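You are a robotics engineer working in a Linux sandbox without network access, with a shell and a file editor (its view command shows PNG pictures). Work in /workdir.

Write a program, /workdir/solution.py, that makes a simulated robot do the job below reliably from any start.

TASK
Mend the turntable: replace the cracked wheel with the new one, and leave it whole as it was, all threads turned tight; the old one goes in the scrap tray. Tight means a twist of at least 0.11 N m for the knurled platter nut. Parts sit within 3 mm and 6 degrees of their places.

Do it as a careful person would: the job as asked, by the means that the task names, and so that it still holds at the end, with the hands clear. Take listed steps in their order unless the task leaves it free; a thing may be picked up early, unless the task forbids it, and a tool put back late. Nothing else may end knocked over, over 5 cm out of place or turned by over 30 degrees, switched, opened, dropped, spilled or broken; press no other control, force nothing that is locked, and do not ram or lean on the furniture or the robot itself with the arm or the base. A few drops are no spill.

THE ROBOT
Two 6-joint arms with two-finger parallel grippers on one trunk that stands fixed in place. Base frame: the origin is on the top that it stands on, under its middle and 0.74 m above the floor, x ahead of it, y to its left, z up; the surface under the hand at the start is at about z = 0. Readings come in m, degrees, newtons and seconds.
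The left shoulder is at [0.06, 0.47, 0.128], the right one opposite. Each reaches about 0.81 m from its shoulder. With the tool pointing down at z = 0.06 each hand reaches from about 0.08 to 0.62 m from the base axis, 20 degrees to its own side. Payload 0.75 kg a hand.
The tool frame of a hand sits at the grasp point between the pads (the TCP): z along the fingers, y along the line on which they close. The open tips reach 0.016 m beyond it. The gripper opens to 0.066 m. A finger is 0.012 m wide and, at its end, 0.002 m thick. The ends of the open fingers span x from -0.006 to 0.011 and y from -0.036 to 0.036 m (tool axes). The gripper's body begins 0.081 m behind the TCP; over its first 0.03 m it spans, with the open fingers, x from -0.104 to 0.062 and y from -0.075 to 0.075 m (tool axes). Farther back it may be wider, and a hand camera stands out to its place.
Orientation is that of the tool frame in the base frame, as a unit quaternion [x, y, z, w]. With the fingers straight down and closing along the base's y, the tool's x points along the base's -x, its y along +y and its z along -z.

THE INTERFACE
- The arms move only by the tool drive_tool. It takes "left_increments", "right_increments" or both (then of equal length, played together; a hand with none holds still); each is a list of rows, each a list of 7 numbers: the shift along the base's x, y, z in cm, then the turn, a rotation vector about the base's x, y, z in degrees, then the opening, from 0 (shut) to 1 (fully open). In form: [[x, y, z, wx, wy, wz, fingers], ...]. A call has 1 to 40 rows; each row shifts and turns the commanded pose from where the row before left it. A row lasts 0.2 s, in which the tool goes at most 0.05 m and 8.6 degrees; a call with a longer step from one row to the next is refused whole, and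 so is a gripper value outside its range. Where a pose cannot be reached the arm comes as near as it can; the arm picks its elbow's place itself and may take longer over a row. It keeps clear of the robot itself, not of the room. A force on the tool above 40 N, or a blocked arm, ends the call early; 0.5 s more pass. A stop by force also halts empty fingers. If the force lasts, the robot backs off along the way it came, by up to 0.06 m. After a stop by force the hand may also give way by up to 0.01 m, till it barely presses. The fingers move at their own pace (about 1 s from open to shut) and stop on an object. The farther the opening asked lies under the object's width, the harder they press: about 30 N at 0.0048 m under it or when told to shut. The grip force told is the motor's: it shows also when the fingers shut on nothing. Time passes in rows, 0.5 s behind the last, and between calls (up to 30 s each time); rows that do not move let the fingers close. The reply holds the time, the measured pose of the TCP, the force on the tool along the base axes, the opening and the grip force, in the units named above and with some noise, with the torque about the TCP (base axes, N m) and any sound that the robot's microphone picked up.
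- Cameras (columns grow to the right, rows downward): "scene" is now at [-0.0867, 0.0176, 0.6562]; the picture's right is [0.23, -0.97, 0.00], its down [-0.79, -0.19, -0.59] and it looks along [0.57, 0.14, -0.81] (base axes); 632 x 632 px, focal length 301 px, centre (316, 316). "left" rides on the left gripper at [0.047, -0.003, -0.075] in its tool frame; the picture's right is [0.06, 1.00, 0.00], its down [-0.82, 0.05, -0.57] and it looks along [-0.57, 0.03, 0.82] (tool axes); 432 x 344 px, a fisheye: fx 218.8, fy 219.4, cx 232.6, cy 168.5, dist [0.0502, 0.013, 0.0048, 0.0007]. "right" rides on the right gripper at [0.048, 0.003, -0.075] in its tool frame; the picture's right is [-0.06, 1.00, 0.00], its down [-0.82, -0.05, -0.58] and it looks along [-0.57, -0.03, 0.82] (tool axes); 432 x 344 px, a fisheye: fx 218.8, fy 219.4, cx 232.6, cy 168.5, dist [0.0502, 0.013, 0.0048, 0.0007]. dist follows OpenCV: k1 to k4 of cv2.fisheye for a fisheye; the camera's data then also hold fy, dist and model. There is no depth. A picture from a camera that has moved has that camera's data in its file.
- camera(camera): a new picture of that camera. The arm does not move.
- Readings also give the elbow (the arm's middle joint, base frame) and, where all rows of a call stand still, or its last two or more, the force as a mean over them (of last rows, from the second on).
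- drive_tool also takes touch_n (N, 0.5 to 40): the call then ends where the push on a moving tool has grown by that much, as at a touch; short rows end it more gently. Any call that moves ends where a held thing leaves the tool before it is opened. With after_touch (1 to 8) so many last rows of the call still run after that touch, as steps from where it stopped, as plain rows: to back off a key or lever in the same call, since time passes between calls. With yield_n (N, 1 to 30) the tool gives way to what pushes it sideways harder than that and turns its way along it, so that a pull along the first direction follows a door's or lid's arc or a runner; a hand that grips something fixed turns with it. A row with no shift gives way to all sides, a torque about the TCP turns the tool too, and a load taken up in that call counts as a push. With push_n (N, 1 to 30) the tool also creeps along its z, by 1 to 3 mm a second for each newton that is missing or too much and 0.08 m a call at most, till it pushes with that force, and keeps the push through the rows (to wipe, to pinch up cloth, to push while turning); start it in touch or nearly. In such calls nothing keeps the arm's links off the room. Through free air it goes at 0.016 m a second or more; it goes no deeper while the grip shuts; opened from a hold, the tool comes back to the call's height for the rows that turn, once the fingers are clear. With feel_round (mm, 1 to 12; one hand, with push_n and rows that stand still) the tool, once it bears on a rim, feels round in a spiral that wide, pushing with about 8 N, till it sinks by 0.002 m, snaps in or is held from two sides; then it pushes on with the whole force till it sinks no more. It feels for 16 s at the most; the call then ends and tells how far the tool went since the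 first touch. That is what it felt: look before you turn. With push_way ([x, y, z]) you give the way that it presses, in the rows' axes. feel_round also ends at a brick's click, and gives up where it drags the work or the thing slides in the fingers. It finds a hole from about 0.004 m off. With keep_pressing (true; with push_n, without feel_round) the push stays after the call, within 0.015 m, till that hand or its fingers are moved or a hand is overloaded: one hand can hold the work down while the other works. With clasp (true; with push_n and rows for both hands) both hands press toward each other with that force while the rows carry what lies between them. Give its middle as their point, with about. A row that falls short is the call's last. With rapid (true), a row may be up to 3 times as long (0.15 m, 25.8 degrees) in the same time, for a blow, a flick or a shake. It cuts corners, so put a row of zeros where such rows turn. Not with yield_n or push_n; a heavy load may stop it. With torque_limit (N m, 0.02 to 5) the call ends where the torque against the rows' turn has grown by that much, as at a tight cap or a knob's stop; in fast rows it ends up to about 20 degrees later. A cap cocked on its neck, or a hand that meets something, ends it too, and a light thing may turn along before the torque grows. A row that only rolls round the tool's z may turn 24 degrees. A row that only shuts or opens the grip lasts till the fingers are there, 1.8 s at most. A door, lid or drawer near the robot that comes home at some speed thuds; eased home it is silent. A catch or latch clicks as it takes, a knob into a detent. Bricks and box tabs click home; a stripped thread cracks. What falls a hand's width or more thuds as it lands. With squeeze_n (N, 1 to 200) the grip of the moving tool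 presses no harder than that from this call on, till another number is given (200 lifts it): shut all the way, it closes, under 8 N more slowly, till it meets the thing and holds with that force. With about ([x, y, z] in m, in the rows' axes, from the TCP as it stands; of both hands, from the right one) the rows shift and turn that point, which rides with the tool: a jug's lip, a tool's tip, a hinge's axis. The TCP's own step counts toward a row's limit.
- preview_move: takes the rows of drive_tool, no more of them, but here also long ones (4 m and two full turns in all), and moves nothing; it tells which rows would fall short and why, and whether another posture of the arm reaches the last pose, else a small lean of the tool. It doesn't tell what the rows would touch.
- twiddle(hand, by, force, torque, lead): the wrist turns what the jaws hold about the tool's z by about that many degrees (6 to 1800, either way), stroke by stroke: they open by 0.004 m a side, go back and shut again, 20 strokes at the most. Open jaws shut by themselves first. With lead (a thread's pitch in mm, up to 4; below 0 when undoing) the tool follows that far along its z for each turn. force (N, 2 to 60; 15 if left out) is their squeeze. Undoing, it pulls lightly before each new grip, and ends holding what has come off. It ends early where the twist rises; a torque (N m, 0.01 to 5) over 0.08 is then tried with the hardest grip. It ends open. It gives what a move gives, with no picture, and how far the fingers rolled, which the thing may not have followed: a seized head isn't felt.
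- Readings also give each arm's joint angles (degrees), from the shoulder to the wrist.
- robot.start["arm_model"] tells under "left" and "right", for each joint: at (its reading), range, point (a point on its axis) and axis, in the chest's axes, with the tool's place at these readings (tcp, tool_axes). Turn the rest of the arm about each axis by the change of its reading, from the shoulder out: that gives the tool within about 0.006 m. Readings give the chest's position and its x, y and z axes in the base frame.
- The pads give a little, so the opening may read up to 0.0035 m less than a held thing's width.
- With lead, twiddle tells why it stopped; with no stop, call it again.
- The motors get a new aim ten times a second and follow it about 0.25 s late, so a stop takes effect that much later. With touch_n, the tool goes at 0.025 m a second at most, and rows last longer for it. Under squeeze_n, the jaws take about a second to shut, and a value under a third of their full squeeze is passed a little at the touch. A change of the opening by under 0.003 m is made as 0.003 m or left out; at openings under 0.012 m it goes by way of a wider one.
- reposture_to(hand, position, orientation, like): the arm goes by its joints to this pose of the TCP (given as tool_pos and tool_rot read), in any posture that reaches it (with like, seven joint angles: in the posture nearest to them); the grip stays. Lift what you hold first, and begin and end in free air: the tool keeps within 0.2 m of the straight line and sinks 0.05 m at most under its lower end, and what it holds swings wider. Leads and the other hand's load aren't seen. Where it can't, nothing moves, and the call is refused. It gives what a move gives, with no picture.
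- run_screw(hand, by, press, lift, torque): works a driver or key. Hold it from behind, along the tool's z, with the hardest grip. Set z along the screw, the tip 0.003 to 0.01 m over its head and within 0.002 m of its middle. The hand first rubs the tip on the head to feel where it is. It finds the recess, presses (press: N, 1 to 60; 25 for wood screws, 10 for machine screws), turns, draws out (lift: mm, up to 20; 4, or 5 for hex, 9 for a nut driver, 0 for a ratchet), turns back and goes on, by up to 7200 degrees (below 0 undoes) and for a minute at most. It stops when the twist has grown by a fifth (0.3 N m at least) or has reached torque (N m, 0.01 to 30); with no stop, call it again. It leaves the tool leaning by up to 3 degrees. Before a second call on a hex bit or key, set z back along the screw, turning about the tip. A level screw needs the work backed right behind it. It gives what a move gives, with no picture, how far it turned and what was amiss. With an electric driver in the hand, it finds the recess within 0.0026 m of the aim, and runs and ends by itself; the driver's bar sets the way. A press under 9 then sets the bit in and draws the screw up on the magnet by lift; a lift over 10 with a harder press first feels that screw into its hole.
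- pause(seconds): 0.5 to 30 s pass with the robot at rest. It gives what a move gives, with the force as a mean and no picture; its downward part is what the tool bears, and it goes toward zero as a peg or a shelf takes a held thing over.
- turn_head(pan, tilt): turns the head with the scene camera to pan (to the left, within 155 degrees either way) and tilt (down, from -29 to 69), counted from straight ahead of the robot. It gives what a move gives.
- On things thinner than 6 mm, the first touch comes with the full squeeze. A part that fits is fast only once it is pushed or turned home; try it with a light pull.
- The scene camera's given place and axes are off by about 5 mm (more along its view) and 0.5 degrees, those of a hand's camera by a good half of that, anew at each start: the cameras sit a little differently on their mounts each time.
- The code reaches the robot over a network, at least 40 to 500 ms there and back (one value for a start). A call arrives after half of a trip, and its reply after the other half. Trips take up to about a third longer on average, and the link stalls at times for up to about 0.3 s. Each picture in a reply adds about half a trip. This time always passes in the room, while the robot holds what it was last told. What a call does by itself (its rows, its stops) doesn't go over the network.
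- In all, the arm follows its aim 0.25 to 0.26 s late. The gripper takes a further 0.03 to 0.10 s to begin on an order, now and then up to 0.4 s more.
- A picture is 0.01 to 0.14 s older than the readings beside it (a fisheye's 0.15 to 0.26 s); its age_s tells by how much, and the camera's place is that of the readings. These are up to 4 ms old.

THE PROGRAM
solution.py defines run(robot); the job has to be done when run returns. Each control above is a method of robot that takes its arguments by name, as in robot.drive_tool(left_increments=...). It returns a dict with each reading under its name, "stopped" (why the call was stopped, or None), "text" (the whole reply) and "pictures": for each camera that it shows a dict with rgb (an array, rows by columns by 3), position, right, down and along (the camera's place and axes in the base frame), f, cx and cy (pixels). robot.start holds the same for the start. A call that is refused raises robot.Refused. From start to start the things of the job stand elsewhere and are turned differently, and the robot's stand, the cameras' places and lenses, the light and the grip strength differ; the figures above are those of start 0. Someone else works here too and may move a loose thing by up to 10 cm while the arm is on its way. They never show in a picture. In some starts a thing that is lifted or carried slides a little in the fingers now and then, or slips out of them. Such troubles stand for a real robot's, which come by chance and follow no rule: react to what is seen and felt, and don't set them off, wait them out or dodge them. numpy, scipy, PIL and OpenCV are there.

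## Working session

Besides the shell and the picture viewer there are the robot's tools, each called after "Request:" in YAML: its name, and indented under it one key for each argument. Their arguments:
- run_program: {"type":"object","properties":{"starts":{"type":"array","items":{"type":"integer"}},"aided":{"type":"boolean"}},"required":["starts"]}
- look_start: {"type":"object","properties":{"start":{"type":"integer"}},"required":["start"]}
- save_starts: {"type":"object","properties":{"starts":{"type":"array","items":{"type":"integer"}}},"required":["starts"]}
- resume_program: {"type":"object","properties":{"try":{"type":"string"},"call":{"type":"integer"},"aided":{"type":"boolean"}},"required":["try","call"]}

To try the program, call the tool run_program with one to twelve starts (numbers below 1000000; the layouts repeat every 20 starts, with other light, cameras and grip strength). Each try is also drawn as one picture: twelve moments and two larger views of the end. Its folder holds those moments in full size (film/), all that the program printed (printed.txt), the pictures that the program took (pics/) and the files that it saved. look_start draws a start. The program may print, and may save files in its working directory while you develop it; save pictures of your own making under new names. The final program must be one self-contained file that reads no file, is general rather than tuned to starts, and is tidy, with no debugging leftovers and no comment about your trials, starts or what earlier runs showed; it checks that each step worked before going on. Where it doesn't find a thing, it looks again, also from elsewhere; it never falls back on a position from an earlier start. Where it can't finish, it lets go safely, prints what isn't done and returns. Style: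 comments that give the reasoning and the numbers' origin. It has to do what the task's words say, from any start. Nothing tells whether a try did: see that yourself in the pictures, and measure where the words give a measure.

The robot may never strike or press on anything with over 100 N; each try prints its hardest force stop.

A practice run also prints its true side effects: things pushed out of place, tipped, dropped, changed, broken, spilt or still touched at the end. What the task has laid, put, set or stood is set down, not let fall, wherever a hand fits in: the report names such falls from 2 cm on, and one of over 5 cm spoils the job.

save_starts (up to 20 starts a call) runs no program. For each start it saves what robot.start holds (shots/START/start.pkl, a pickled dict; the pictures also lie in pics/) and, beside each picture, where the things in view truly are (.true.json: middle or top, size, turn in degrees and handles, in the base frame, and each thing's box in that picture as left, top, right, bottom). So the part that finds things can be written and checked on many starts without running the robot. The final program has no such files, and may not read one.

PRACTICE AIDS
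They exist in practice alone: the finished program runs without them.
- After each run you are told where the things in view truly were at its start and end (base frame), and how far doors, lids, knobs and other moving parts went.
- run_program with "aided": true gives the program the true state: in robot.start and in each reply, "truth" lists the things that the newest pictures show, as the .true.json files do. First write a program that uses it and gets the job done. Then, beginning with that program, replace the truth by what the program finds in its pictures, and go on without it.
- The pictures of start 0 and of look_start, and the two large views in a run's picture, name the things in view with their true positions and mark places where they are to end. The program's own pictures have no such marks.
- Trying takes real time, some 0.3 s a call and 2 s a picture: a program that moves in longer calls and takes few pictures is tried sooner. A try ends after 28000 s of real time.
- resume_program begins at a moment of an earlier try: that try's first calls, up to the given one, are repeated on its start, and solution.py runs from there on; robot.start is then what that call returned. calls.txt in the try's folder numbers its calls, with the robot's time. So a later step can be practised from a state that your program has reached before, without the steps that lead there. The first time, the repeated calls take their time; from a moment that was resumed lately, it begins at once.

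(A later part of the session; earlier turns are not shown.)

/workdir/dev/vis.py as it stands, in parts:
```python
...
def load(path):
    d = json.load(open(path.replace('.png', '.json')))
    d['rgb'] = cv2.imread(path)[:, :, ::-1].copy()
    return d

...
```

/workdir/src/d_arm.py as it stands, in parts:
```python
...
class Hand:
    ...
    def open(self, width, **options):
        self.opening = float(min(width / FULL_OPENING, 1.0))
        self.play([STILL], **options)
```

```bash
cd /workdir && cat dev/x_nut.py dev/x_feel.py dev/build.py dev/tr.sh dev/load.py dev/looks.py dev/mont.py dev/lay.py; ls runs; ls runs/014_start3 | head -50
```

```text
def extra(job):
    h = job.left
    def strokes(a, n=6):
        for t in np.linspace(h.roll, a, n + 1)[1:]: h.roll_to(t)
    strokes(-STROKE, 3)
    job.see_held(h, job.see_case(h))
    for k in range(8):
        h.relax()
        h.open(NUT.width + 0.010); h.held = None
        h.roll_to(STROKE)
        if k % 2: h.creep(h.position - 0.0018 * UP)
        h.open(0, squeeze_n=8)
        strokes(-STROKE, 3 if k > 3 else 1)
        job.see_case(h)
    h.open(NUT.width + 0.010)
    h.roll_to(0)
    h.read(h.robot.twiddle(hand='left', by=150, torque=0.16, lead=1))
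    job.see_case(h)
    h.aim = h.as_read; h.settle(); h.opening = h.width / FULL_OPENING
    h.rise(0.03)
    job.overview()
def extra(job):
    h = job.left
    job.fetch(h, NEW_WHEEL)
    seat = NEW_WHEEL.seat.copy()
    for off in [(0, 0), (-.8, -.5), (1.5, 0), (-2, 0), (0, 1.5), (0, -2), (2, 2)]:
        note('## offset', off)
        NEW_WHEEL.seat = seat + np.r_[off, 0] * MM
        job.slide_on()
        NEW_WHEEL.seat = seat
        job.see_held(h, job.see_case(h))
        if job.proud() > 0.002:
            h.feel(0.003)
            note('keys', [k for k in h.reply if not k.startswith(('left', 'right'))])
            job.see_held(h, job.see_case(h))
        h.relax(); h.rise(0.03); h.anchor()
"""build.py final | build.py [-s state.pkl] [-l last] [-x extra.py]"""
import sys, glob, base64, zlib, argparse, pickle
a=argparse.ArgumentParser(); a.add_argument('mode',nargs='?'); a.add_argument('-s'); a.add_argument('-l',type=int,default=99); a.add_argument('-x'); a=a.parse_args()
src=''.join(open(f).read() for f in sorted(glob.glob('/workdir/src/[a-y]_*.py'))).rstrip()+'\n'
if a.mode!='final':
    st=base64.b64encode(zlib.compress(open(a.s,'rb').read())).decode() if a.s else ''
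    src+=open('/workdir/src/z_debug.py').read()+f'STATE={st!r}\nLAST={a.l}\n'+(open(a.x).read() if a.x else '')
    if a.s: print('resume at call',pickle.load(open(a.s,'rb'))['n'])
compile(src,'solution.py','exec'); open('/workdir/solution.py','w').write(src)
#!/bin/bash
# tr.sh run start from to : compact trace between step numbers
sed -n "/===== $3 /,/===== ${4:-99} /p" /workdir/runs/$1_start$2/trace.txt | sed -E 's/_run_code\///; s/ +/ /g; s/\[ /[/g; s/ \]/]/g; s/, /,/g' | cut -c1-${W:-200}
import sys, glob, pickle, json
sys.path.insert(0,'/workdir/dev')
exec(''.join(open(f).read() for f in sorted(glob.glob('/workdir/src/[a-y]_*.py'))))
from mont import mont
np.set_printoptions(precision=2,suppress=True,linewidth=200)
def drawo(pic,cam,outs,sc=2,reach=None,im=None):
    if im is None: im=cv2.resize(np.clip(pic.rgb[:,:,::-1],0,255).astype(np.uint8),None,fx=sc,fy=sc,interpolation=cv2.INTER_CUBIC)
    for o in outs:
        for u in (pic.pixels(o.points,cam)+.5)*sc-.5:
            if np.abs(u).max()<5000: cv2.circle(im,(int(round(u[0])),int(round(u[1]))),1,(255,0,255),-1)
        if reach:
            for u in (find_edges(pic,cam,o,reach)[1]+.5)*sc-.5: cv2.circle(im,(int(round(u[0])),int(round(u[1]))),1,(0,255,0),-1)
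    return im
def loadpic(path):
    d=json.load(open(path.replace('.png','.json'))); d['rgb']=cv2.imread(path)[:,:,::-1].copy(); return d
"""pairs Hand.look records of a run with its picture files"""
import re,glob,pickle,os
def looks(run,G):
    L=pickle.load(open(f'/workdir/runs/{run}/looks.pkl','rb'))
    cams=[(int(m[1]),m[2],m[3]) for m in (re.match(r'\s*(\d+) cam (\w+) (\S*)',l) for l in open(f'/workdir/runs/{run}/trace.txt')) if m]
    files=[f for f in sorted(glob.glob(f'/workdir/runs/{run}/pics/*.png'),key=lambda f:int(os.path.basename(f).split('_')[0])) if not os.path.basename(f).startswith('000_')]
    # align from the end for resumed runs
    for off in range(len(files)-len(cams)+1):
        if all(f.endswith(f'_{c[1]}.png') for f,c in zip(files[off:],cams)) and (off==0 and cams[0][0]<8 or len(files)-len(cams)-off in (0,2)): break
    out={}
    for (n,side,who),f in zip(cams,files[off:]):
        if n in L:
            d=dict(L[n]); p=G['Picture'](G['loadpic'](f),d['gains']); p.camera=d['camera'].copy()
            np=G['np'];cv2=G['cv2']
            for corners in G['on_fingers'](G['FINGER_COVER'],d['width']):
                border=np.linspace(corners,np.roll(corners,-1,axis=0),6,axis=1).reshape(-1,3)
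                border=[np.round(p.pixels(border,d['mount'])).astype(np.int32)]
                cv2.fillPoly(p.clear,border,0); cv2.polylines(p.clear,border,True,0,3)
            d.update(pic=p,file=f,who=who); out[n]=d
    return out
import sys, cv2, numpy as np, glob
def mont(files, out, cols=3, sc=1.5, rot=False, crop=None):
    ims=[]
    for f in files:
        im=cv2.imread(f) if isinstance(f,str) else f
        if crop: im=im[crop[1]:crop[3],crop[0]:crop[2]]
        if rot: im=im[::-1,::-1]
        im=cv2.resize(im,None,fx=sc,fy=sc,interpolation=cv2.INTER_CUBIC)
        if isinstance(f,str): cv2.putText(im,f.split('/')[-1][:-4],(4,16),0,0.5,(0,255,0),1)
        ims.append(im)
    h=max(i.shape[0] for i in ims); w=max(i.shape[1] for i in ims)
    ims=[cv2.copyMakeBorder(i,0,h-i.shape[0],0,w-i.shape[1],0) for i in ims]
    while len(ims)%cols: ims.append(np.zeros_like(ims[0]))
    cv2.imwrite(out,np.vstack([np.hstack(ims[i:i+cols]) for i in range(0,len(ims),cols)]))
if __name__=='__main__':
    import argparse
    a=argparse.ArgumentParser(); a.add_argument('files',nargs='+'); a.add_argument('-o',default='/workdir/pics/m.png'); a.add_argument('-c',type=int,default=3); a.add_argument('-s',type=float,default=1.5); a.add_argument('-r',action='store_true'); a.add_argument('-k',type=int,nargs=4)
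    a=a.parse_args(); mont(a.files,a.o,a.c,a.s,a.r,a.k)
import json,glob,numpy as np
def truth(s):
    T={}
    for f in glob.glob(f'/workdir/shots/{s}/pics/*.true.json'):
        d=json.load(open(f)); d=[v for v in d.values() if isinstance(v,list)][0]
        for t in d:
            if 'centre' in t: T[t['name']]=t
    return T
if __name__=='__main__':
  L=np.array([.06,.47]);R=np.array([.06,-.47]); np.set_printoptions(precision=2,suppress=True)
  for s in range(20):
    T=truth(s)
    c=T['turntable case']; lf=T.get('service leaflet',dict(centre=[np.nan]*3,yaw=0)); n=np.array(c['centre'][:2])-.026*np.array([np.cos(np.radians(c['yaw'])),np.sin(np.radians(c['yaw']))]); g=lambda k:np.array(T[k]['centre'][:2]) if k in T else np.full(2,np.nan); w=g('new wheel'); tr=g('scrap tray')
    y=np.radians(lf['yaw']); loc=lambda p: np.array([[np.cos(y),np.sin(y)],[-np.sin(y),np.cos(y)]])@(p-np.array(lf['centre'][:2]))+[0,.0965]
    D=lambda p:np.array([np.linalg.norm(p-L),np.linalg.norm(p-R)])
    print(s,c['centre'][:2],c['yaw'],D(n),'leaf',lf['centre'][:2],lf['yaw'],'nut',loc(n),'wheel',w,loc(w),D(w),'tray',tr,loc(tr),D(tr))
002_start0
003_start0
004_start0
005_start0
006_start1
006_start13
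006_start2
006_start3
006_start5
006_start8
007_start20
007_start24
007_start26
007_start31
008_start0
008_start15
008_start16
008_start5
009_start0
009_start5
010_start5
011_start0
011_start16
011_start17
011_start5
012_start0
012_start16
012_start17
012_start18
012_start5
012_start8
013_start17
014_start0
014_start16
014_start17
014_start18
014_start3
014_start5
014_start6
014_start8
calls.txt
film
film.png
fit_0004_001.jpg
fit_0011_002.jpg
fit_0018_003.jpg
fit_0020_004.jpg
fit_0020_005.jpg
fit_0024_006.jpg
fit_0024_007.jpg
fit_0026_008.jpg
fit_0026_009.jpg
fit_0059_010.jpg
fit_0074_011.jpg
fit_0074_012.jpg
fit_0077_013.jpg
fit_0077_014.jpg
fit_0082_015.jpg
fit_0100_016.jpg
fit_0100_017.jpg
fit_0103_018.jpg
fit_0103_019.jpg
fit_0118_020.jpg
fit_0118_021.jpg
fit_0124_022.jpg
fit_0124_023.jpg
fit_0127_024.jpg
fit_0127_025.jpg
fit_0148_026.jpg
fit_0165_027.jpg
fit_0165_028.jpg
fit_0165_029.jpg
fit_0167_030.jpg
fit_0167_031.jpg
fit_0167_032.jpg
fit_0174_033.jpg
fit_0189_034.jpg
fit_0189_035.jpg
fit_0191_036.jpg
fit_0191_037.jpg
fit_0199_038.jpg
fit_0214_039.jpg
fit_0217_040.jpg
fit_0219_041.jpg
fit_0223_042.jpg
fit_0226_043.jpg
fit_0239_044.jpg
fit_0243_045.jpg
fit_0246_046.jpg
fit_0249_047.jpg
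```

```bash
cd /workdir && W=190 dev/tr.sh 014 3 8 | head -150
```

```text
===== 8 place_nut call 393
 394 683.8 L take/reach_round/open n=1 p=[386.5 106.6 142.5] F=[-1.0,0.5,-3.9] Tz=0.0 w=39.8 q6=0.1 
 395 691.2 L reach_round/travel/arrive n=33 p=[349.7 286.1 65.9] F=[1.3,-0.7,2.9] Tz=0.04 w=39.8 q6=89.7 
 396 692.6 L travel/arrive/creep n=3 p=[349.9 285.8 57.8] F=[-2.3,1.0,0.5] Tz=0.05 w=39.8 q6=89.7 
 creep miss [1.03 -0.56 0.17]
 397 cam left take/reach_round/see_part
 TRUTH platter (0.386,0.113,0.084) -87.0 0
 fit 29 0.78 moved [0.13 -0.17 -0.69] [0.13 0.18 -0.]
 part nut [347.99 297.3 0.] in tool [-1.14 1.57 56.35] dz -0.7
 398 695.2 L take/reach_round/creep n=7 p=[350.6 287. 25.4] F=[0.1,-0.9,2.9] Tz=0.02 w=39.8 q6=89.6 
 399 696.5 L take/reach_round/creep n=2 p=[349.9 286.9 24.2] F=[0.9,-0.8,3.2] Tz=0.02 w=39.8 q6=89.7 
 creep miss [-0.17 0.52 0.17]
 400 cam left take/reach_round/see_part
 fit 33 0.89 moved [0. -0.06 0.19] [-0. 0.21 -0.]
 part nut [347.85 297.8 0.] in tool [-0.56 0.84 23.02] dz -0.5
 401 698.1 L take/reach_round/creep n=2 p=[348.5 287.6 20.6] F=[1.5,-0.4,2.9] Tz=0.07 w=39.8 q6=89.7 
 402 699.3 L take/reach_round/creep n=2 p=[349. 288.6 20.1] F=[-0.7,0.9,2.8] Tz=0.05 w=39.8 q6=89.6 
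 403 700.5 L take/reach_round/creep n=2 p=[348.6 288.4 19.2] F=[-0.2,-0.4,3.0] Tz=0.04 w=39.8 q6=89.6 
 404 701.6 L take/reach_round/creep n=2 p=[350.7 287.8 19.2] F=[1.3,-0.9,2.2] Tz=0.05 w=39.8 q6=89.6 
 405 702.8 L take/reach_round/creep n=2 p=[350.4 288.1 18.9] F=[2.4,-1.0,2.5] Tz=0.04 w=39.8 q6=89.6 
 creep miss [-0.81 -0.15 1.26]
 406 704.2 L take/grip/open n=1 p=[350.2 287.8 18.8] F=[1.6,-0.5,5.0] Tz=-0.05 w=21.8 q6=89.3 {'squeeze_n': 200} 
 407 705.8 L take/rise/go n=4 p=[349.7 287.6 30.2] F=[0.3,-0.2,-5.7] Tz=-0.03 w=21.6 q6=89.5 
 408 cam left _run_module_as_main/place_nut/fetch
 TRUTH knurled platter nut (0.35,0.29,0.018) -54.0 2
 fit 23 0.92 moved [-0.04 -0.88 1.63] [-0.08 0.13 -0.]
 held True nut [0.25 -0.02 19.47] tilt [-0.75 -0.43] off seat [-183.67 -17.87 -96.07]
 409 714.0 L slide_on/travel/arrive n=35 p=[393.3 106.2 153.4] F=[-0.1,0.2,2.0] Tz=-0.02 w=21.6 q6=161.8 
 410 715.4 L travel/arrive/creep n=3 p=[387.8 105.8 148.] F=[0.5,-1.0,2.4] Tz=-0.02 w=21.6 q6=161.9 
 411 716.6 L travel/arrive/creep n=2 p=[388.4 106.4 147.] F=[0.7,0.0,2.2] Tz=0.06 w=21.6 q6=161.7 
 412 717.8 L travel/arrive/creep n=2 p=[386.7 107. 144.7] F=[1.9,-1.3,1.9] Tz=0.02 w=21.6 q6=161.7 
 creep miss [0.28 0.01 5.25]
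 413 cam left place_nut/slide_on/see_case
 TRUTH knurled platter nut (0.389,0.11,0.133) 1.0 1
 fit 121 0.63 moved [1.51 3.8 2.22] [-0.44 0.92 0.37]
 fit 121 0.63 moved [1.51 3.79 2.21] [-0.44 0.92 0.37]
 case [389.76 90.61] -83.3 tool in case [-24.31 1.86 143.72] tilt [-0.57 -0.1] offs [0. 0.03 0.14 -0.75 0.72 0.83] shift [2.2 3.95 0.03]
 fit 20 0.8 moved [0.04 0.6 -1.56] [0.06 0.01 -0.]
 held True nut [0.65 -0.03 17.85] tilt [-0.93 -0.46] off seat [2.52 1.96 20.26]
 414 720.7 L slide_on/travel/arrive n=8 p=[385.9 109.8 155.8] F=[0.9,-1.5,2.6] Tz=-0.01 w=21.6 q6=161.9 
 415 722.0 L travel/arrive/creep n=3 p=[383.9 109.5 146.3] F=[0.6,0.2,1.1] Tz=0.03 w=21.6 q6=161.8 
 creep miss [0.58 -0.22 1.67]
 416 cam left place_nut/slide_on/see_case
 TRUTH knurled platter nut (0.386,0.113,0.134) 1.0 1
 fit 122 0.62 moved [0.15 1.15 -0.13] [-0.15 0.59 0.18]
 fit 122 0.62 moved [0.14 1.16 -0.13] [-0.15 0.6 0.17]
 case [389.76 90.61] -83.3 tool in case [-27.13 -0.53 145.] tilt [-0.25 -0.03] offs [0. 0.04 0.15 -0.84 0.93 0.9] shift [2.6 3.21 -0.13]
 fit 21 0.84 moved [0.05 0.06 -0.69] [0.05 -0. -0.]
 held True nut [1. -0.01 17.25] tilt [-0.93 -0.48] off seat [0.13 -0.31 22.15]
 417 723.9 L place_nut/slide_on/creep n=3 p=[384. 109.6 139.8] F=[0.9,-1.6,2.5] Tz=0.03 w=21.6 q6=161.8 
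 418 725.1 L place_nut/slide_on/creep n=2 p=[383.7 109.9 135.5] F=[1.3,-1.7,2.4] Tz=0.0 w=21.6 q6=161.7 
 creep miss [0.53 -0.25 2.14]
 419 cam left place_nut/slide_on/see_case
 TRUTH knurled platter nut (0.386,0.113,0.123) 1.0 1
 fit 116 0.64 moved [0.48 1.61 0.67] [-0.4 0.55 -0.01]
 fit 116 0.64 moved [0.48 1.61 0.67] [-0.4 0.55 -0.01]
 case [389.76 90.61] -83.3 tool in case [-26.94 -0.18 134.36] tilt [-0.56 -0.12] offs [0. 0.05 0.16 -0.84 1.19 0.89] shift [3.84 1.95 0.11]
 fit 20 0.8 moved [0.08 -0.02 0.04] [0.03 0.6 0.]
 held True nut [0.96 0. 17.29] tilt [-0.59 0.02] off seat [0.21 -0.02 11.46]
 420 726.7 L place_nut/slide_on/creep n=2 p=[384.2 109.9 135.] F=[1.0,-2.5,2.7] Tz=0.02 w=21.6 q6=161.7 
 421 727.9 L place_nut/slide_on/creep n=2 p=[384.2 109.9 132.6] F=[2.7,-1.9,1.6] Tz=-0.03 w=21.8 q6=161.7 
 creep miss [-0.49 0.2 0.95]
 422 729.1 L place_nut/slide_on/press n=2 p=[384.3 110. 131.] F=[3.9,-4.7,5.6] Tz=0.0 w=21.8 q6=161.7 
 423 730.3 L place_nut/slide_on/press n=2 p=[384.3 110. 131.] F=[4.6,-3.8,11.0] Tz=0.02 w=21.8 q6=161.7 
 press True at [387.03 117.45 129.83] goal [386.45 117.55 127.48]
 424 732.2 L extra/strokes/roll_to n=5 p=[385.5 109. 130.7] F=[1.1,-1.6,2.0] Tz=0.05 w=21.6 q6=54.7 
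 425 733.9 L extra/strokes/roll_to n=5 p=[384.1 108. 130.5] F=[4.2,-4.2,7.8] Tz=0.02 w=21.8 q6=-53.4 
 426 735.7 L extra/strokes/roll_to n=5 p=[383.7 109.4 129.8] F=[1.3,-1.2,5.8] Tz=-0.03 w=21.8 q6=-162.8 
 427 cam left _run_module_as_main/extra/see_case
 TRUTH knurled platter nut (0.386,0.113,0.118) 36.0 0
 fit 80 0.46 moved [-0.8 0.46 -0.08] [-0.03 0.59 0.11]
 fit 82 0.47 moved [-0.88 0.35 -0.1] [0.02 0.6 0.14]
 case [389.76 90.61] -83.3 tool in case [-26.34 -0.55 128.58] tilt [-0.44 0.91] offs [-0. 0.05 0.17 -0.98 1.37 0.93] shift [3.61 0.98 0.12]
 fit 21 0.84 moved [0.01 -0.03 -0.25] [0.01 -0.27 -0.]
 held True nut [1.15 0.03 17.11] tilt [-1.03 -0.72] off seat [0.65 0.52 5.89]
 428 737.6 L _run_module_as_main/extra/relax n=3 p=[383.7 109.5 129.9] F=[5.5,-6.0,4.5] Tz=-0.02 w=21.8 q6=-163.0 
 429 738.7 L _run_module_as_main/extra/open n=1 p=[384. 109.1 129.4] F=[5.6,-6.1,2.0] Tz=-0.02 w=33.9 q6=-163.0 
 430 742.3 L _run_module_as_main/extra/roll_to n=14 p=[383.1 109.6 130.5] F=[2.4,-2.5,0.7] Tz=0.0 w=33.9 q6=161.6 
 431 744.1 L _run_module_as_main/extra/open n=1 p=[384. 110.4 128.8] F=[4.9,-4.9,4.0] Tz=-0.03 w=23.0 q6=161.9 {'squeeze_n': 8} 
 432 747.8 L extra/strokes/roll_to n=14 p=[382.8 110.4 128.1] F=[0.8,-0.6,0.8] Tz=-0.01 w=22.4 q6=-161.0 
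 433 cam left _run_module_as_main/extra/see_case
 TRUTH new wheel (0.335,0.144,0.065) -6.0 0
 TRUTH knurled platter nut (0.386,0.113,0.117) 85.0 0
 fit 85 0.45 moved [-1.09 1.51 0.53] [-0.19 0.46 -0.17]
 fit 86 0.46 moved [-1.1 1.51 0.53] [-0.19 0.47 -0.18]
 case [389.76 90.61] -83.3 tool in case [-26.47 -0.76 126.8] tilt [-0.83 1.3] offs [-0. 0.05 0.17 -1.02 1.56 0.84] shift [4.6 -0.52 0.08]
 434 749.6 L _run_module_as_main/extra/relax n=3 p=[382.8 110.3 128.1] F=[5.6,-6.7,5.0] Tz=0.02 w=22.4 q6=-161.1 
 435 750.8 L _run_module_as_main/extra/open n=1 p=[382.8 110.3 127.3] F=[6.4,-6.5,1.7] Tz=0.0 w=34.2 q6=-161.1 
 436 754.4 L _run_module_as_main/extra/roll_to n=14 p=[382.4 110. 129.8] F=[4.3,-4.5,0.8] Tz=0.02 w=34.2 q6=161.5 
 437 755.5 L _run_module_as_main/extra/creep n=2 p=[382.5 111.2 125.4] F=[2.3,-3.4,2.3] Tz=0.03 w=34.2 q6=161.6 
 438 756.7 L _run_module_as_main/extra/creep n=2 p=[381.4 110.1 125.6] F=[-0.7,1.5,0.2] Tz=0.01 w=34.2 q6=161.6 
 creep miss [0.97 -0.12 2.37]
 439 758.7 L _run_module_as_main/extra/open n=1 p=[383.1 111.2 125.5] F=[0.7,1.2,1.7] Tz=0.0 w=22.4 q6=161.3 {'squeeze_n': 8} 
 440 762.5 L extra/strokes/roll_to n=14 p=[383.3 109.8 123.6] F=[5.1,-5.2,3.3] Tz=0.07 w=22.1 q6=-161.2 
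 441 cam left _run_module_as_main/extra/see_case
 TRUTH knurled platter nut (0.386,0.113,0.116) 128.0 0
 fit 75 0.44 moved [-0.25 0.75 0.23] [-0.17 0.4 -0.11]
 fit 72 0.42 moved [0.33 1.01 0.27] [-0.38 0.23 -0.26]
 case [389.76 90.61] -83.3 tool in case [-25.86 0.02 122.33] tilt [-0.87 2.43] offs [-0. 0.06 0.18 -1.05 1.72 0.75] shift [5.21 -0.98 0.19]
 442 764.4 L _run_module_as_main/extra/relax n=3 p=[383.3 109.9 123.6] F=[5.0,-4.6,3.2] Tz=0.0 w=22.1 q6=-161.4 
 443 765.6 L _run_module_as_main/extra/open n=1 p=[383.7 108.8 123.2] F=[5.6,-7.6,1.4] Tz=0.01 w=33.9 q6=-161.4 
 444 769.2 L _run_module_as_main/extra/roll_to n=14 p=[383.8 108.3 127.2] F=[2.1,-3.1,1.2] Tz=-0.01 w=33.9 q6=161.6 
 445 771.1 L _run_module_as_main/extra/open n=1 p=[383.6 109.2 125.1] F=[2.9,-2.7,1.5] Tz=-0.04 w=22.4 q6=162.1 {'squeeze_n': 8} 
 446 774.8 L extra/strokes/roll_to n=14 p=[383.3 109.7 124.5] F=[-0.1,-0.6,-1.0] Tz=0.02 w=22.1 q6=-161.4 
 447 cam left _run_module_as_main/extra/see_case
 TRUTH platter (0.386,0.113,0.084) -77.0 0
 TRUTH knurled platter nut (0.386,0.113,0.115) 172.0 0
 fit 83 0.48 moved [1.16 0.35 -0.09] [-0.25 -0.06 -0.01]
 fit 78 0.45 moved [1.63 0.56 -0.06] [-0.42 -0.2 -0.15]
 case [389.76 90.61] -83.3 tool in case [-26.52 0.5 123.09] tilt [-0.61 2.61] offs [-0. 0.06 0.18 -0.96 1.75 0.74] shift [5.92 -0.04 0.09]
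 448 776.7 L _run_module_as_main/extra/relax n=3 p=[383.3 109.7 124.5] F=[4.5,-5.2,2.9] Tz=-0.03 w=22.1 q6=-161.7 
 449 777.9 L _run_module_as_main/extra/open n=1 p=[383.9 108.7 124.] F=[4.3,-6.1,0.3] Tz=0.02 w=33.9 q6=-161.4 
 450 781.5 L _run_module_as_main/extra/roll_to n=14 p=[383.7 107.6 127.7] F=[3.5,-4.7,2.2] Tz=-0.01 w=33.9 q6=161.5 
 451 782.7 L _run_module_as_main/extra/creep n=2 p=[384.9 107.3 125.5] F=[2.3,-3.3,2.3] Tz=0.05 w=33.9 q6=161.5 
 452 783.9 L _run_module_as_main/extra/creep n=2 p=[383.6 107.5 123.5] F=[2.8,-2.6,3.1] Tz=0.01 w=33.9 q6=161.5 
 creep miss [0.1 0.09 2.42]
 453 785.7 L _run_module_as_main/extra/open n=1 p=[383.9 107.9 122.5] F=[4.1,-5.0,2.7] Tz=0.04 w=22.7 q6=161.3 {'squeeze_n': 8} 
 454 789.2 L extra/strokes/roll_to n=14 p=[383.8 109.6 122.3] F=[-0.3,1.7,1.8] Tz=0.03 w=21.8 q6=-161.1 
 455 cam left _run_module_as_main/extra/see_case
 TRUTH platter (0.386,0.113,0.084) -90.0 0
 TRUTH knurled platter nut (0.386,0.113,0.114) -142.0 0
 fit 78 0.45 moved [-0.63 0.03 0.27] [-0.02 0.04 -0.01]
 fit 78 0.45 moved [-0.63 0.03 0.26] [-0.02 0.04 -0.01]
 case [389.76 90.61] -83.3 tool in case [-25.81 0.76 121.04] tilt [-0.12 3.27] offs [-0. 0.05 0.18 -0.96 1.78 0.73] shift [5.8 -0.68 0.28]
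 456 791.1 L _run_module_as_main/extra/relax n=3 p=[383.9 109.6 122.3] F=[0.7,-1.9,0.8] Tz=-0.01 w=21.8 q6=-161.6 
 457 792.3 L _run_module_as_main/extra/open n=1 p=[385.3 110.6 122.7] F=[3.1,-2.7,-0.6] Tz=-0.02 w=33.9 q6=-161.5 
 458 795.8 L _run_module_as_main/extra/roll_to n=14 p=[382.9 108.2 126.1] F=[1.6,-2.1,0.8] Tz=-0.02 w=33.9 q6=161.3 
 459 797.6 L _run_module_as_main/extra/open n=1 p=[384. 108.5 126.2] F=[0.1,0.6,0.2] Tz=-0.03 w=22.7 q6=162.0 {'squeeze_n': 8} 
 460 799.4 L extra/strokes/roll_to n=5 p=[383. 109.5 126.5] F=[-2.7,4.3,-0.7] Tz=0.06 w=22.4 q6=55.4 
 461 801.4 L extra/strokes/roll_to n=5 p=[383.3 109.3 126.2] F=[3.1,-4.4,6.8] Tz=0.01 w=22.7 q6=-54.3 
 462 803.1 L extra/strokes/roll_to n=5 p=[383.1 110.2 125.3] F=[0.4,0.0,-0.3] Tz=0.01 w=22.4 q6=-162.3 
 463 cam left _run_module_as_main/extra/see_case
 TRUTH platter (0.386,0.113,0.084) -74.0 0
 TRUTH knurled platter nut (0.386,0.113,0.113) -96.0 0
 fit 85 0.48 moved [0.49 0.18 -0.] [-0.14 0.02 0.2]
 fit 85 0.48 moved [0.48 0.18 -0.] [-0.14 0.02 0.2]
 case [389.76 90.61] -83.3 tool in case [-26.7 0.26 123.97] tilt [0.35 3.63] offs [-0. 0.05 0.18 -0.92 1.82 0.8] shift [6.08 -0.47 0.27]
 464 805.0 L _run_module_as_main/extra/relax n=3 p=[383.1 110.2 125.4] F=[5.7,-7.1,1.8] Tz=-0.01 w=22.4 q6=-162.7 
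 465 806.2 L _run_module_as_main/extra/open n=1 p=[383.1 110.2 125.3] F=[5.0,-5.3,1.2] Tz=0.02 w=34.4 q6=-162.7 
 466 809.8 L _run_module_as_main/extra/roll_to n=14 p=[382.4 108.7 128.2] F=[4.1,-6.1,2.2] Tz=0.03 w=34.4 q6=161.2 
 467 810.9 L _run_module_as_main/extra/creep n=2 p=[382.6 109.7 123.] F=[4.7,-5.2,2.4] Tz=-0.01 w=34.4 q6=160.7 
 creep miss [-0.17 -1. 3.41]
 468 813.0 L _run_module_as_main/extra/open n=1 p=[382.8 110.8 123.1] F=[2.1,-2.0,-0.2] Tz=-0.03 w=22.7 q6=160.7 {'squeeze_n': 8} 
 469 814.7 L extra/strokes/roll_to n=5 p=[384.8 110. 124.] F=[1.1,-0.9,-0.1] Tz=0.04 w=22.1 q6=54.5 
 470 816.6 L extra/strokes/roll_to n=5 p=[382.9 108.6 123.2] F=[5.6,-6.0,5.7] Tz=0.05 w=22.7 q6=-54.5 
 471 818.9 L extra/strokes/roll_to n=5 p=[383.7 109.4 122.7] F=[4.9,-4.6,-0.8] Tz=0.2 w=23.5 q6=-161.7 
 472 cam left _run_module_as_main/extra/see_case
 TRUTH platter (0.385,0.113,0.084) -83.0 0
 TRUTH knurled platter nut (0.386,0.113,0.113) 5.0 0
 fit 82 0.46 moved [-0.02 0.14 -0.08] [0.06 0.02 0.31]
```

```bash
cd /workdir && python3 - <<'E'
import json
d=json.load(open('shots/0/pics/000_scene.true.json'))
print(json.dumps(d)[:3500])
E
ls shots/0 shots/0/pics; tail -5 runs/014_start3/calls.txt | cut -c1-300
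```

```text
{"time_s": 0.0, "things": [{"name": "turntable case", "centre": [0.259, 0.189, 0.057], "size": [0.26, 0.2, 0.114], "yaw": -43.0, "tilt": 0, "foot_top_z": [0.0, 0.114], "box": [214, 290, 351, 410]}, {"name": "new wheel", "centre": [0.234, -0.153, 0.004], "size": [0.04, 0.04, 0.008], "yaw": 145.0, "tilt": 0, "foot_top_z": [0.0, 0.008], "box": [415, 383, 434, 401]}, {"name": "platter", "centre": [0.24, 0.206, 0.084], "size": [0.172, 0.172, 0.043], "yaw": -43.0, "tilt": 0, "foot_top_z": [0.062, 0.105], "box": [231, 308, 309, 378]}, {"name": "knurled platter nut", "centre": [0.24, 0.206, 0.113], "size": [0.024, 0.024, 0.014], "yaw": -43.0, "tilt": 0, "foot_top_z": [0.106, 0.12], "box": [263, 325, 275, 337]}, {"name": "scrap tray", "top": [0.419, -0.113, 0.004], "size": [0.108, 0.078], "yaw": -56.0}, {"name": "scrap tray", "centre": [0.419, -0.113, 0.011], "size": [0.12, 0.09, 0.022], "yaw": -56.0, "tilt": 0, "foot_top_z": [0.0, 0.022], "box": [385, 301, 441, 342]}, {"name": "service leaflet", "centre": [0.666, 0.122, 0.133], "size": [0.42, 0.193, 0.265], "yaw": -104.0, "tilt": 0, "foot_top_z": [0.0, 0.265], "box": [270, 140, 438, 290]}]}
shots/0:
pics
start.pkl

shots/0/pics:
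000_left.json
000_left.png
000_left.true.json
000_right.json
000_right.png
000_right.true.json
000_scene.json
000_scene.png
000_scene.true.json
496 863.0 s twiddle
497 863.3 s camera
498 865.6 s drive_tool
499 869.8 s drive_tool
500 870.1 s camera
```

```bash
cd /workdir && W=420 dev/tr.sh 014 3 8 | tail -n +150; for s in 5 17 16; do echo; echo "#### $s"; W=420 dev/tr.sh 014 $s 8 | grep -A6 twiddle; done
```

```text
 fit 82 0.46 moved [-0.02 0.14 -0.08] [0.06 0.02 0.31]
 fit 82 0.46 moved [-0.02 0.14 -0.09] [0.06 0.02 0.31]
 case [389.76 90.61] -83.3 tool in case [-25.63 0.8 121.11] tilt [0.92 4.54] offs [-0. 0.05 0.17 -0.95 1.82 0.92] shift [6.05 -0.73 0.08]
 473 820.9 L _run_module_as_main/extra/relax n=3 p=[383.9 109.3 122.8] F=[5.8,-5.6,-0.9] Tz=0.08 w=23.2 q6=-161.0 
 474 822.1 L _run_module_as_main/extra/open n=1 p=[384.7 109.6 122.9] F=[5.5,-6.7,0.2] Tz=-0.01 w=34.2 q6=-161.3 
 475 825.8 L _run_module_as_main/extra/roll_to n=14 p=[382.8 107. 127.9] F=[2.6,-1.9,0.1] Tz=0.01 w=34.2 q6=161.6 
 476 827.7 L _run_module_as_main/extra/open n=1 p=[383.7 108.6 125.2] F=[1.1,-1.2,-0.3] Tz=-0.01 w=22.7 q6=161.7 {'squeeze_n': 8} 
 477 829.9 L extra/strokes/roll_to n=5 p=[372.2 108.9 126.5] F=[-9.4,7.7,0.2] Tz=0.09 w=17.1 q6=55.0 
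 478 832.3 L extra/strokes/roll_to n=5 p=[383.7 117.1 128.] F=[-1.6,2.4,-1.2] Tz=-0.01 w=0.0 q6=-25.2 stopped in row 4 (left hand): the held thing left the tool; the commanded pose is now the measured one ['stopped in row 4 (left hand): the held thing left the tool; the commanded pose is now the measured one']
 479 834.3 L extra/strokes/roll_to n=6 p=[384.8 121.1 129.9] F=[-6.5,8.4,-0.1] Tz=0.03 w=0.0 q6=-162.0 
 480 cam left _run_module_as_main/extra/see_case
 TRUTH turntable case (0.397,0.081,0.057) -85.0 0
 TRUTH new wheel (0.345,0.139,0.065) -7.0 0
 TRUTH platter (0.394,0.107,0.084) -78.0 0
 TRUTH knurled platter nut (0.395,0.107,0.113) -2.0 0
 fit 98 0.69 moved [1.91 -9.11 -5.67] [-0.22 0.26 1.21]
 fit 99 0.7 moved [1.93 -9.16 -5.71] [-0.18 0.24 1.26]
 case [389.76 90.61] -83.3 tool in case [-43.98 -5.82 129.49] tilt [-2.64 3.] offs [-0. 0.04 0.17 -0.95 1.96 1.36] shift [-3.39 4.66 0.72]
 481 836.1 L _run_module_as_main/extra/relax n=3 p=[384.3 121.4 138.] F=[-6.0,7.7,-1.9] Tz=-0.02 w=0.0 q6=-162.7 
 482 837.5 L _run_module_as_main/extra/open n=1 p=[384.7 121.1 138.6] F=[-3.9,4.4,-0.7] Tz=0.01 w=33.9 q6=-162.5 
 483 841.1 L _run_module_as_main/extra/roll_to n=14 p=[384. 121.1 138.4] F=[-6.0,6.7,-2.9] Tz=-0.08 w=33.9 q6=162.1 
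 484 842.3 L _run_module_as_main/extra/creep n=2 p=[383. 121.1 138.8] F=[-7.0,7.3,-3.1] Tz=0.0 w=33.9 q6=162.2 
 485 843.4 L _run_module_as_main/extra/creep n=2 p=[383.5 121.7 138.3] F=[-3.2,3.7,0.4] Tz=0.0 w=33.9 q6=162.2 
 486 844.6 L _run_module_as_main/extra/creep n=2 p=[386. 118.9 137.] F=[1.3,-1.2,2.4] Tz=0.04 w=33.9 q6=162.2 
 487 845.8 L _run_module_as_main/extra/creep n=2 p=[385.4 120.2 134.4] F=[2.0,-1.9,3.8] Tz=-0.01 w=33.9 q6=162.1 
 488 847.0 L _run_module_as_main/extra/creep n=2 p=[385.5 120.3 134.4] F=[1.2,-2.5,3.6] Tz=0.0 w=33.9 q6=162.1 
 creep miss [-1.43 0.82 2.11]
 489 849.8 L _run_module_as_main/extra/open n=1 p=[384.6 121.5 134.] F=[-1.4,1.7,1.5] Tz=-0.02 w=0.0 q6=162.1 {'squeeze_n': 8} 
 490 851.5 L extra/strokes/roll_to n=5 p=[386.1 121. 126.] F=[6.3,-6.9,1.7] Tz=-0.01 w=0.0 q6=55.2 
 491 853.3 L extra/strokes/roll_to n=5 p=[386.4 121.7 123.2] F=[7.1,-7.5,1.0] Tz=0.01 w=0.0 q6=-54.7 
 492 855.1 L extra/strokes/roll_to n=5 p=[383.5 122.1 131.5] F=[-4.4,3.8,-1.0] Tz=-0.01 w=0.0 q6=-162.5 
 493 cam left _run_module_as_main/extra/see_case
 fit 105 0.7 moved [1.17 0.26 -0.47] [0.05 -0.03 0.99]
 fit 105 0.7 moved [1.17 0.26 -0.48] [0.05 -0.03 0.98]
 case [389.76 90.61] -83.3 tool in case [-45.42 -7. 130.83] tilt [-3.93 -0.22] offs [-0. 0.04 0.17 -0.95 1.96 1.74] shift [-3.32 5.02 0.17]
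 494 857.2 L _run_module_as_main/extra/open n=1 p=[390.4 134.2 132.3] F=[-6.3,13.3,8.2] Tz=-0.17 w=32.5 q6=-163.5 
 495 859.6 L _run_module_as_main/extra/roll_to n=7 p=[386.3 121.8 130.1] F=[4.0,-4.0,2.0] Tz=0.02 w=33.9 q6=1.0 
 496 863.0 L _run_module_as_main/extra n=0 p=[385.6 122.1 129.9] F=[-0.5,1.7,0.4] Tz=-0.02 w=0.0 q6=1.6 {'hand': 'left','by': 150,'torque': 0.16,'lead': 1} the jaws are shut,and hold nothing ['fingers rolled: 0.0','strokes: 0','stopped: the jaws are shut,and hold nothing']
 497 cam left _run_module_as_main/extra/see_case
 TRUTH turntable case (0.403,0.076,0.057) -86.0 0
 TRUTH new wheel (0.352,0.135,0.065) -8.0 0
 TRUTH platter (0.4,0.102,0.084) -80.0 0
 TRUTH knurled platter nut (0.401,0.102,0.113) -3.0 0
 fit 118 0.82 moved [0.92 6.99 4.81] [-0.23 -0.66 1.56]
 fit 117 0.81 moved [0.91 6.97 4.74] [-0.25 -0.64 1.56]
 case [389.76 90.61] -83.3 tool in case [-50.81 -10.81 129.34] tilt [-3.33 2.28] offs [-0. 0.03 0.16 -0.71 1.84 2.36] shift [-9.63 10.76 0.33]
 498 865.6 L extra/rise/go n=7 p=[386.1 121.4 162.8] F=[0.5,0.0,-3.6] Tz=-0.03 w=0.0 q6=-1.7 
 499 869.8 L overview/withdraw/go n=17 p=[324.5 456.8 237.] F=[5.7,-1.0,2.7] Tz=-0.01 w=0.0 q6=0.3 
 500 cam scene _run_module_as_main/extra/overview

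#### 5

#### 17

#### 16
```

```bash
cd /workdir && for s in 0 8 5 17; do echo "#### $s"; W=330 dev/tr.sh 014 $s 6 7 | grep -E "press|feel|HEARD|TROUBLE|TRUTH wheel|TRUTH yel|cap \(|let_go|held" | head -50; done
```

```text
#### 0
 TRUTH wheel cap (0.232,0.284,0.076) -171.0 1
 held True cap [2.28 -0.02 17.23] tilt [-0.22 0.83] off seat [-21.72 98.12 2.32]
 TRUTH wheel cap (0.18,0.199,0.094) 104.0 1
 TRUTH wheel cap (0.181,0.196,0.095) 105.0 1
 TRUTH wheel cap (0.181,0.196,0.086) 104.0 1
 302 564.7 L fit_cap/slide_on/press n=2 p=[178.6 194. 92.3] F=[0.7,-0.8,4.6] Tz=0.0 w=12.7 q6=-66.9 
 303 565.9 L fit_cap/slide_on/press n=2 p=[178.6 194.2 91.9] F=[-0.1,1.7,10.2] Tz=0.04 w=12.7 q6=-66.9 
 press True at [174.29 191.39 90.37] goal [174.13 191.53 89.24]
 304 583.3 L _run_module_as_main/fit_cap/feel n=2 p=[178. 194.7 88.7] F=[6.1,-4.4,9.3] Tz=0.0 w=12.7 q6=-66.4 {'push_n': 26,'feel_round': 3.0} ['the left tool went since the first touch: [-0.0006,0.0002,0.0]']
TROUBLE the cap does not snap on ['fit_cap']
 TRUTH wheel cap (0.31,0.468,0.216) -122.0 1
 held True cap [3.19 -0.11 15.41] tilt [-0.41 1.03] off seat [-93.99 289.12 142.23]
 TRUTH wheel cap (0.18,0.194,0.093) 104.0 1
 TRUTH wheel cap (0.18,0.196,0.084) 104.0 1
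 319 612.3 L fit_cap/slide_on/press n=2 p=[178.1 194.6 92.] F=[0.2,0.7,5.5] Tz=0.08 w=12.7 q6=-67.0 
 320 613.5 L fit_cap/slide_on/press n=2 p=[178.1 194.8 89.2] F=[1.0,-1.0,3.8] Tz=0.0 w=12.7 q6=-67.0 
 321 614.8 L fit_cap/slide_on/press n=2 p=[178.2 194.7 88.8] F=[1.1,0.7,8.9] Tz=0.07 w=12.7 q6=-67.0 
 press True at [174.17 191.66 87.08] goal [173.5 190.86 85.9]
 322 631.8 L _run_module_as_main/fit_cap/feel n=2 p=[178.2 195.6 88.7] F=[-2.6,0.9,10.4] Tz=0.03 w=12.7 q6=-68.4 {'push_n': 26,'feel_round': 3.0} ['the left tool went since the first touch: [-0.0001,0.0012,-0.0001]']
TROUBLE the cap does not snap on ['fit_cap']
 TRUTH wheel cap (0.312,0.472,0.213) -118.0 1
 held True cap [3.26 -0.07 14.17] tilt [-0.24 0.9] off seat [-94.23 293.36 140.91]
 TRUTH wheel cap (0.179,0.195,0.092) 108.0 1
 TRUTH wheel cap (0.18,0.196,0.082) 108.0 1
 342 666.7 L fit_cap/slide_on/press n=2 p=[178.4 194.7 88.7] F=[1.7,5.1,10.2] Tz=0.03 w=12.7 q6=-66.8 
 press True at [174.49 191.71 87.17] goal [173.23 190.77 85.27]
 HEARD 'snap'
 343 675.5 L _run_module_as_main/fit_cap/feel n=2 p=[178.2 195.8 86.4] F=[-1.0,0.0,5.9] Tz=-0.04 w=12.7 q6=-69.2 {'push_n': 26,'feel_round': 3.0} stopped in row 2 (left hand): it sank and bears again,or is held from two sides; the commanded pose is now the measured one ['the left tool went since the first touch: [-0.0002,0.001,-
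 344 676.9 L fit_cap/let_go/relax n=3 p=[178.3 195.8 86.4] F=[1.0,-3.2,-4.4] Tz=-0.1 w=12.7 q6=-69.4 
 345 679.0 L fit_cap/let_go/open n=1 p=[178.2 195.8 86.4] F=[-0.4,-0.7,1.2] Tz=-0.04 w=29.8 q6=-70.2 
 346 681.0 L let_go/rise/go n=6 p=[178.3 195.2 113.2] F=[-0.2,-1.3,-3.9] Tz=-0.09 w=29.8 q6=-66.2 
#### 8
 TRUTH wheel cap (0.36,0.074,0.072) 69.0 1
 held True cap [0.77 -0.14 17.76] tilt [0.87 0.45] off seat [-20.11 86.25 -3.08]
 TRUTH wheel cap (0.291,0.128,0.096) -67.0 2
 TRUTH wheel cap (0.289,0.131,0.093) -67.0 3
 TRUTH wheel cap (0.288,0.131,0.084) -67.0 2
 371 610.3 L fit_cap/slide_on/press n=2 p=[286. 123.4 93.2] F=[-0.7,1.7,5.2] Tz=0.03 w=12.7 q6=-160.3 
 372 611.3 L fit_cap/slide_on/press n=2 p=[286.6 123.3 90.2] F=[1.1,-0.1,2.6] Tz=0.05 w=12.7 q6=-160.3 
 373 612.3 L fit_cap/slide_on/press n=2 p=[286.8 122.9 90.] F=[-1.3,2.7,6.1] Tz=-0.02 w=12.7 q6=-160.3 
 374 613.3 L fit_cap/slide_on/press n=2 p=[286.8 122.9 89.9] F=[-2.0,2.2,7.7] Tz=0.02 w=12.7 q6=-160.3 
 375 614.3 L fit_cap/slide_on/press n=2 p=[287. 122.9 90.1] F=[0.4,0.6,14.7] Tz=0.05 w=12.7 q6=-160.3 
 press True at [288.11 127.44 89.27] goal [286.8 128.3 82.46]
 376 631.2 L _run_module_as_main/fit_cap/feel n=2 p=[286.2 124.1 89.9] F=[6.4,-12.4,10.3] Tz=0.05 w=12.7 q6=-160.1 {'push_n': 26,'feel_round': 3.0} ['the left tool went since the first touch: [-0.0005,0.0012,0.0]']
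TROUBLE the cap does not snap on ['fit_cap']
 TRUTH wheel cap (0.302,0.479,0.217) 153.0 3
 TRUTH wheel cap (0.301,0.479,0.217) 153.0 3
 held True cap [0.74 -0.06 17.96] tilt [0.66 0.45] off seat [-227.55 -255.44 144.28]
 TRUTH wheel cap (0.287,0.134,0.089) -66.0 3
 TRUTH wheel cap (0.288,0.133,0.086) -66.0 2
 395 665.5 L fit_cap/slide_on/press n=2 p=[284.7 126.5 90.9] F=[1.5,-1.2,0.3] Tz=0.0 w=12.6 q6=-159.6 
 396 666.5 L fit_cap/slide_on/press n=2 p=[284.6 126.3 90.3] F=[1.2,-1.5,2.2] Tz=0.03 w=12.6 q6=-159.6 
 397 667.5 L fit_cap/slide_on/press n=2 p=[284.6 126.2 90.1] F=[0.4,0.7,5.1] Tz=0.03 w=12.6 q6=-159.6 
 398 668.5 L fit_cap/slide_on/press n=2 p=[284.7 125.9 90.1] F=[1.2,-0.1,8.3] Tz=0.0 w=12.6 q6=-159.5 
 press True at [285.81 130.67 89.37] goal [284.98 131.34 84.34]
 399 685.4 L _run_module_as_main/fit_cap/feel n=2 p=[285.2 125.8 90.] F=[-5.9,9.5,11.6] Tz=0.01 w=12.7 q6=-160.4 {'push_n': 26,'feel_round': 3.0} ['the left tool went since the first touch: [0.0003,-0.0002,-0.0002]']
TROUBLE the cap does not snap on ['fit_cap']
 TRUTH wheel cap (0.303,0.476,0.215) 154.0 2
 held True cap [0.78 -0.08 17.87] tilt [0.64 0.54] off seat [-225.8 -252.65 142.19]
 TRUTH wheel cap (0.287,0.133,0.091) -66.0 2
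 TRUTH wheel cap (0.287,0.134,0.084) -66.0 2
 419 720.9 L fit_cap/slide_on/press n=2 p=[284.4 126.3 92.1] F=[1.6,-2.8,2.6] Tz=0.06 w=12.6 q6=-160.0 
 420 722.0 L fit_cap/slide_on/press n=2 p=[284.7 126.4 91.1] F=[2.4,-2.0,2.9] Tz=0.05 w=12.6 q6=-160.0 
 421 723.0 L fit_cap/slide_on/press n=2 p=[284.7 126.1 90.1] F=[0.7,-1.8,7.0] Tz=0.03 w=12.6 q6=-160.0 
 422 724.0 L fit_cap/slide_on/press n=2 p=[284.9 125.7 90.] F=[2.1,-3.0,12.1] Tz=0.1 w=12.6 q6=-160.0 
 press True at [286.04 130.27 89.11] goal [284.97 131.34 84.33]
 HEARD 'snap'
 423 742.4 L _run_module_as_main/fit_cap/feel n=2 p=[286.1 126. 86.2] F=[-0.7,0.7,4.0] Tz=-0.06 w=12.6 q6=-164.9 {'push_n': 26,'feel_round': 3.0} stopped in row 2 (left hand): it sank and bears again,or is held from two sides; the commanded pose is now the measured one ['the left tool went since the first touch: [0.0012,0.0,-0.0
 424 743.6 L fit_cap/let_go/relax n=3 p=[286. 126.1 86.2] F=[0.8,0.6,-3.3] Tz=-0.05 w=12.6 q6=-164.9 
 425 744.6 L fit_cap/let_go/open n=1 p=[285.7 125.9 86.4] F=[1.9,-3.8,-1.8] Tz=-0.03 w=29.6 q6=-164.9 
 426 746.4 L let_go/rise/go n=6 p=[287.2 126. 112.1] F=[0.3,-0.5,-4.2] Tz=0.0 w=29.6 q6=-159.8 
#### 5
 TRUTH wheel cap (0.301,0.211,0.074) 54.0 0
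 held True cap [1.56 -0.17 16.89] tilt [0.04 1.45] off seat [-21.83 96.17 0.18]
 TRUTH wheel cap (0.209,0.18,0.096) -84.0 2
 TRUTH wheel cap (0.207,0.179,0.094) -83.0 2
 TRUTH wheel cap (0.207,0.178,0.085) -83.0 2
 283 456.1 L fit_cap/slide_on/press n=2 p=[202.4 176.5 89.7] F=[1.0,-2.7,5.1] Tz=0.04 w=13.0 q6=-110.8 
 284 457.1 L fit_cap/slide_on/press n=2 p=[202.5 176.9 88.2] F=[-0.1,0.4,1.5] Tz=-0.01 w=13.0 q6=-110.8 
 285 458.1 L fit_cap/slide_on/press n=2 p=[202.5 177.1 86.8] F=[-0.3,1.0,3.9] Tz=0.03 w=13.0 q6=-110.8 
 286 459.1 L fit_cap/slide_on/press n=2 p=[202.3 177.1 86.3] F=[-1.8,2.5,10.5] Tz=-0.02 w=13.0 q6=-110.7 
 press True at [199.85 178.89 87.14] goal [199.45 178.4 83.04]
 HEARD 'snap'
 287 464.4 L _run_module_as_main/fit_cap/feel n=2 p=[202.2 177.4 85.2] F=[-0.7,2.6,-4.1] Tz=0.01 w=13.0 q6=-111.5 {'push_n': 26,'feel_round': 3.0} stopped in row 2 (left hand): it sank and bears again,or is held from two sides; the commanded pose is now the measured one ['the left tool went since the first touch: [-0.0001,0.0005
 288 465.6 L fit_cap/let_go/relax n=3 p=[202.3 177.4 85.3] F=[0.4,-2.5,-6.8] Tz=-0.03 w=13.0 q6=-111.6 
 289 467.4 L fit_cap/let_go/open n=1 p=[202. 177.2 85.3] F=[-0.7,0.5,-0.2] Tz=0.0 w=30.0 q6=-112.0 
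 290 469.2 L let_go/rise/go n=6 p=[202.9 177. 111.3] F=[0.2,-0.5,-3.8] Tz=-0.03 w=30.0 q6=-110.9 
#### 17
 TRUTH wheel cap (0.288,0.356,0.074) -180.0 1
 held True cap [1.11 0.03 18.72] tilt [0.29 0.2] off seat [-18.12 93.59 -0.23]
 TRUTH wheel cap (0.206,0.314,0.096) 39.0 2
 TRUTH wheel cap (0.202,0.313,0.095) 40.0 2
 TRUTH wheel cap (0.204,0.313,0.083) 40.0 2
 300 502.1 L fit_cap/slide_on/press n=2 p=[201.3 312.7 93.] F=[-1.1,-0.6,2.6] Tz=0.02 w=12.6 q6=-113.7 
 301 503.2 L fit_cap/slide_on/press n=2 p=[201.7 313.3 91.5] F=[-2.0,2.3,11.0] Tz=0.04 w=12.6 q6=-113.7 
 press True at [207.41 315.47 92.16] goal [206.54 316.03 89.88]
 HEARD 'snap'
 302 506.9 L _run_module_as_main/fit_cap/feel n=2 p=[201.2 314.7 84.8] F=[1.5,0.2,-2.3] Tz=0.09 w=12.6 q6=-112.8 {'push_n': 26,'feel_round': 3.0} stopped in row 2 (left hand): it sank and bears again,or is held from two sides; the commanded pose is now the measured one ['the left tool went since the first touch: [-0.0005,0.0011,
 303 508.1 L fit_cap/let_go/relax n=3 p=[201.2 314.8 84.8] F=[2.1,-1.6,-9.0] Tz=0.01 w=12.6 q6=-113.6 
 304 510.5 L fit_cap/let_go/open n=1 p=[201.4 314.9 84.9] F=[1.3,-0.2,-0.5] Tz=0.05 w=29.7 q6=-113.2 
 305 512.4 L let_go/rise/go n=6 p=[201.7 314.2 111.4] F=[0.3,-1.3,-4.4] Tz=-0.03 w=29.7 q6=-115.0 
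```

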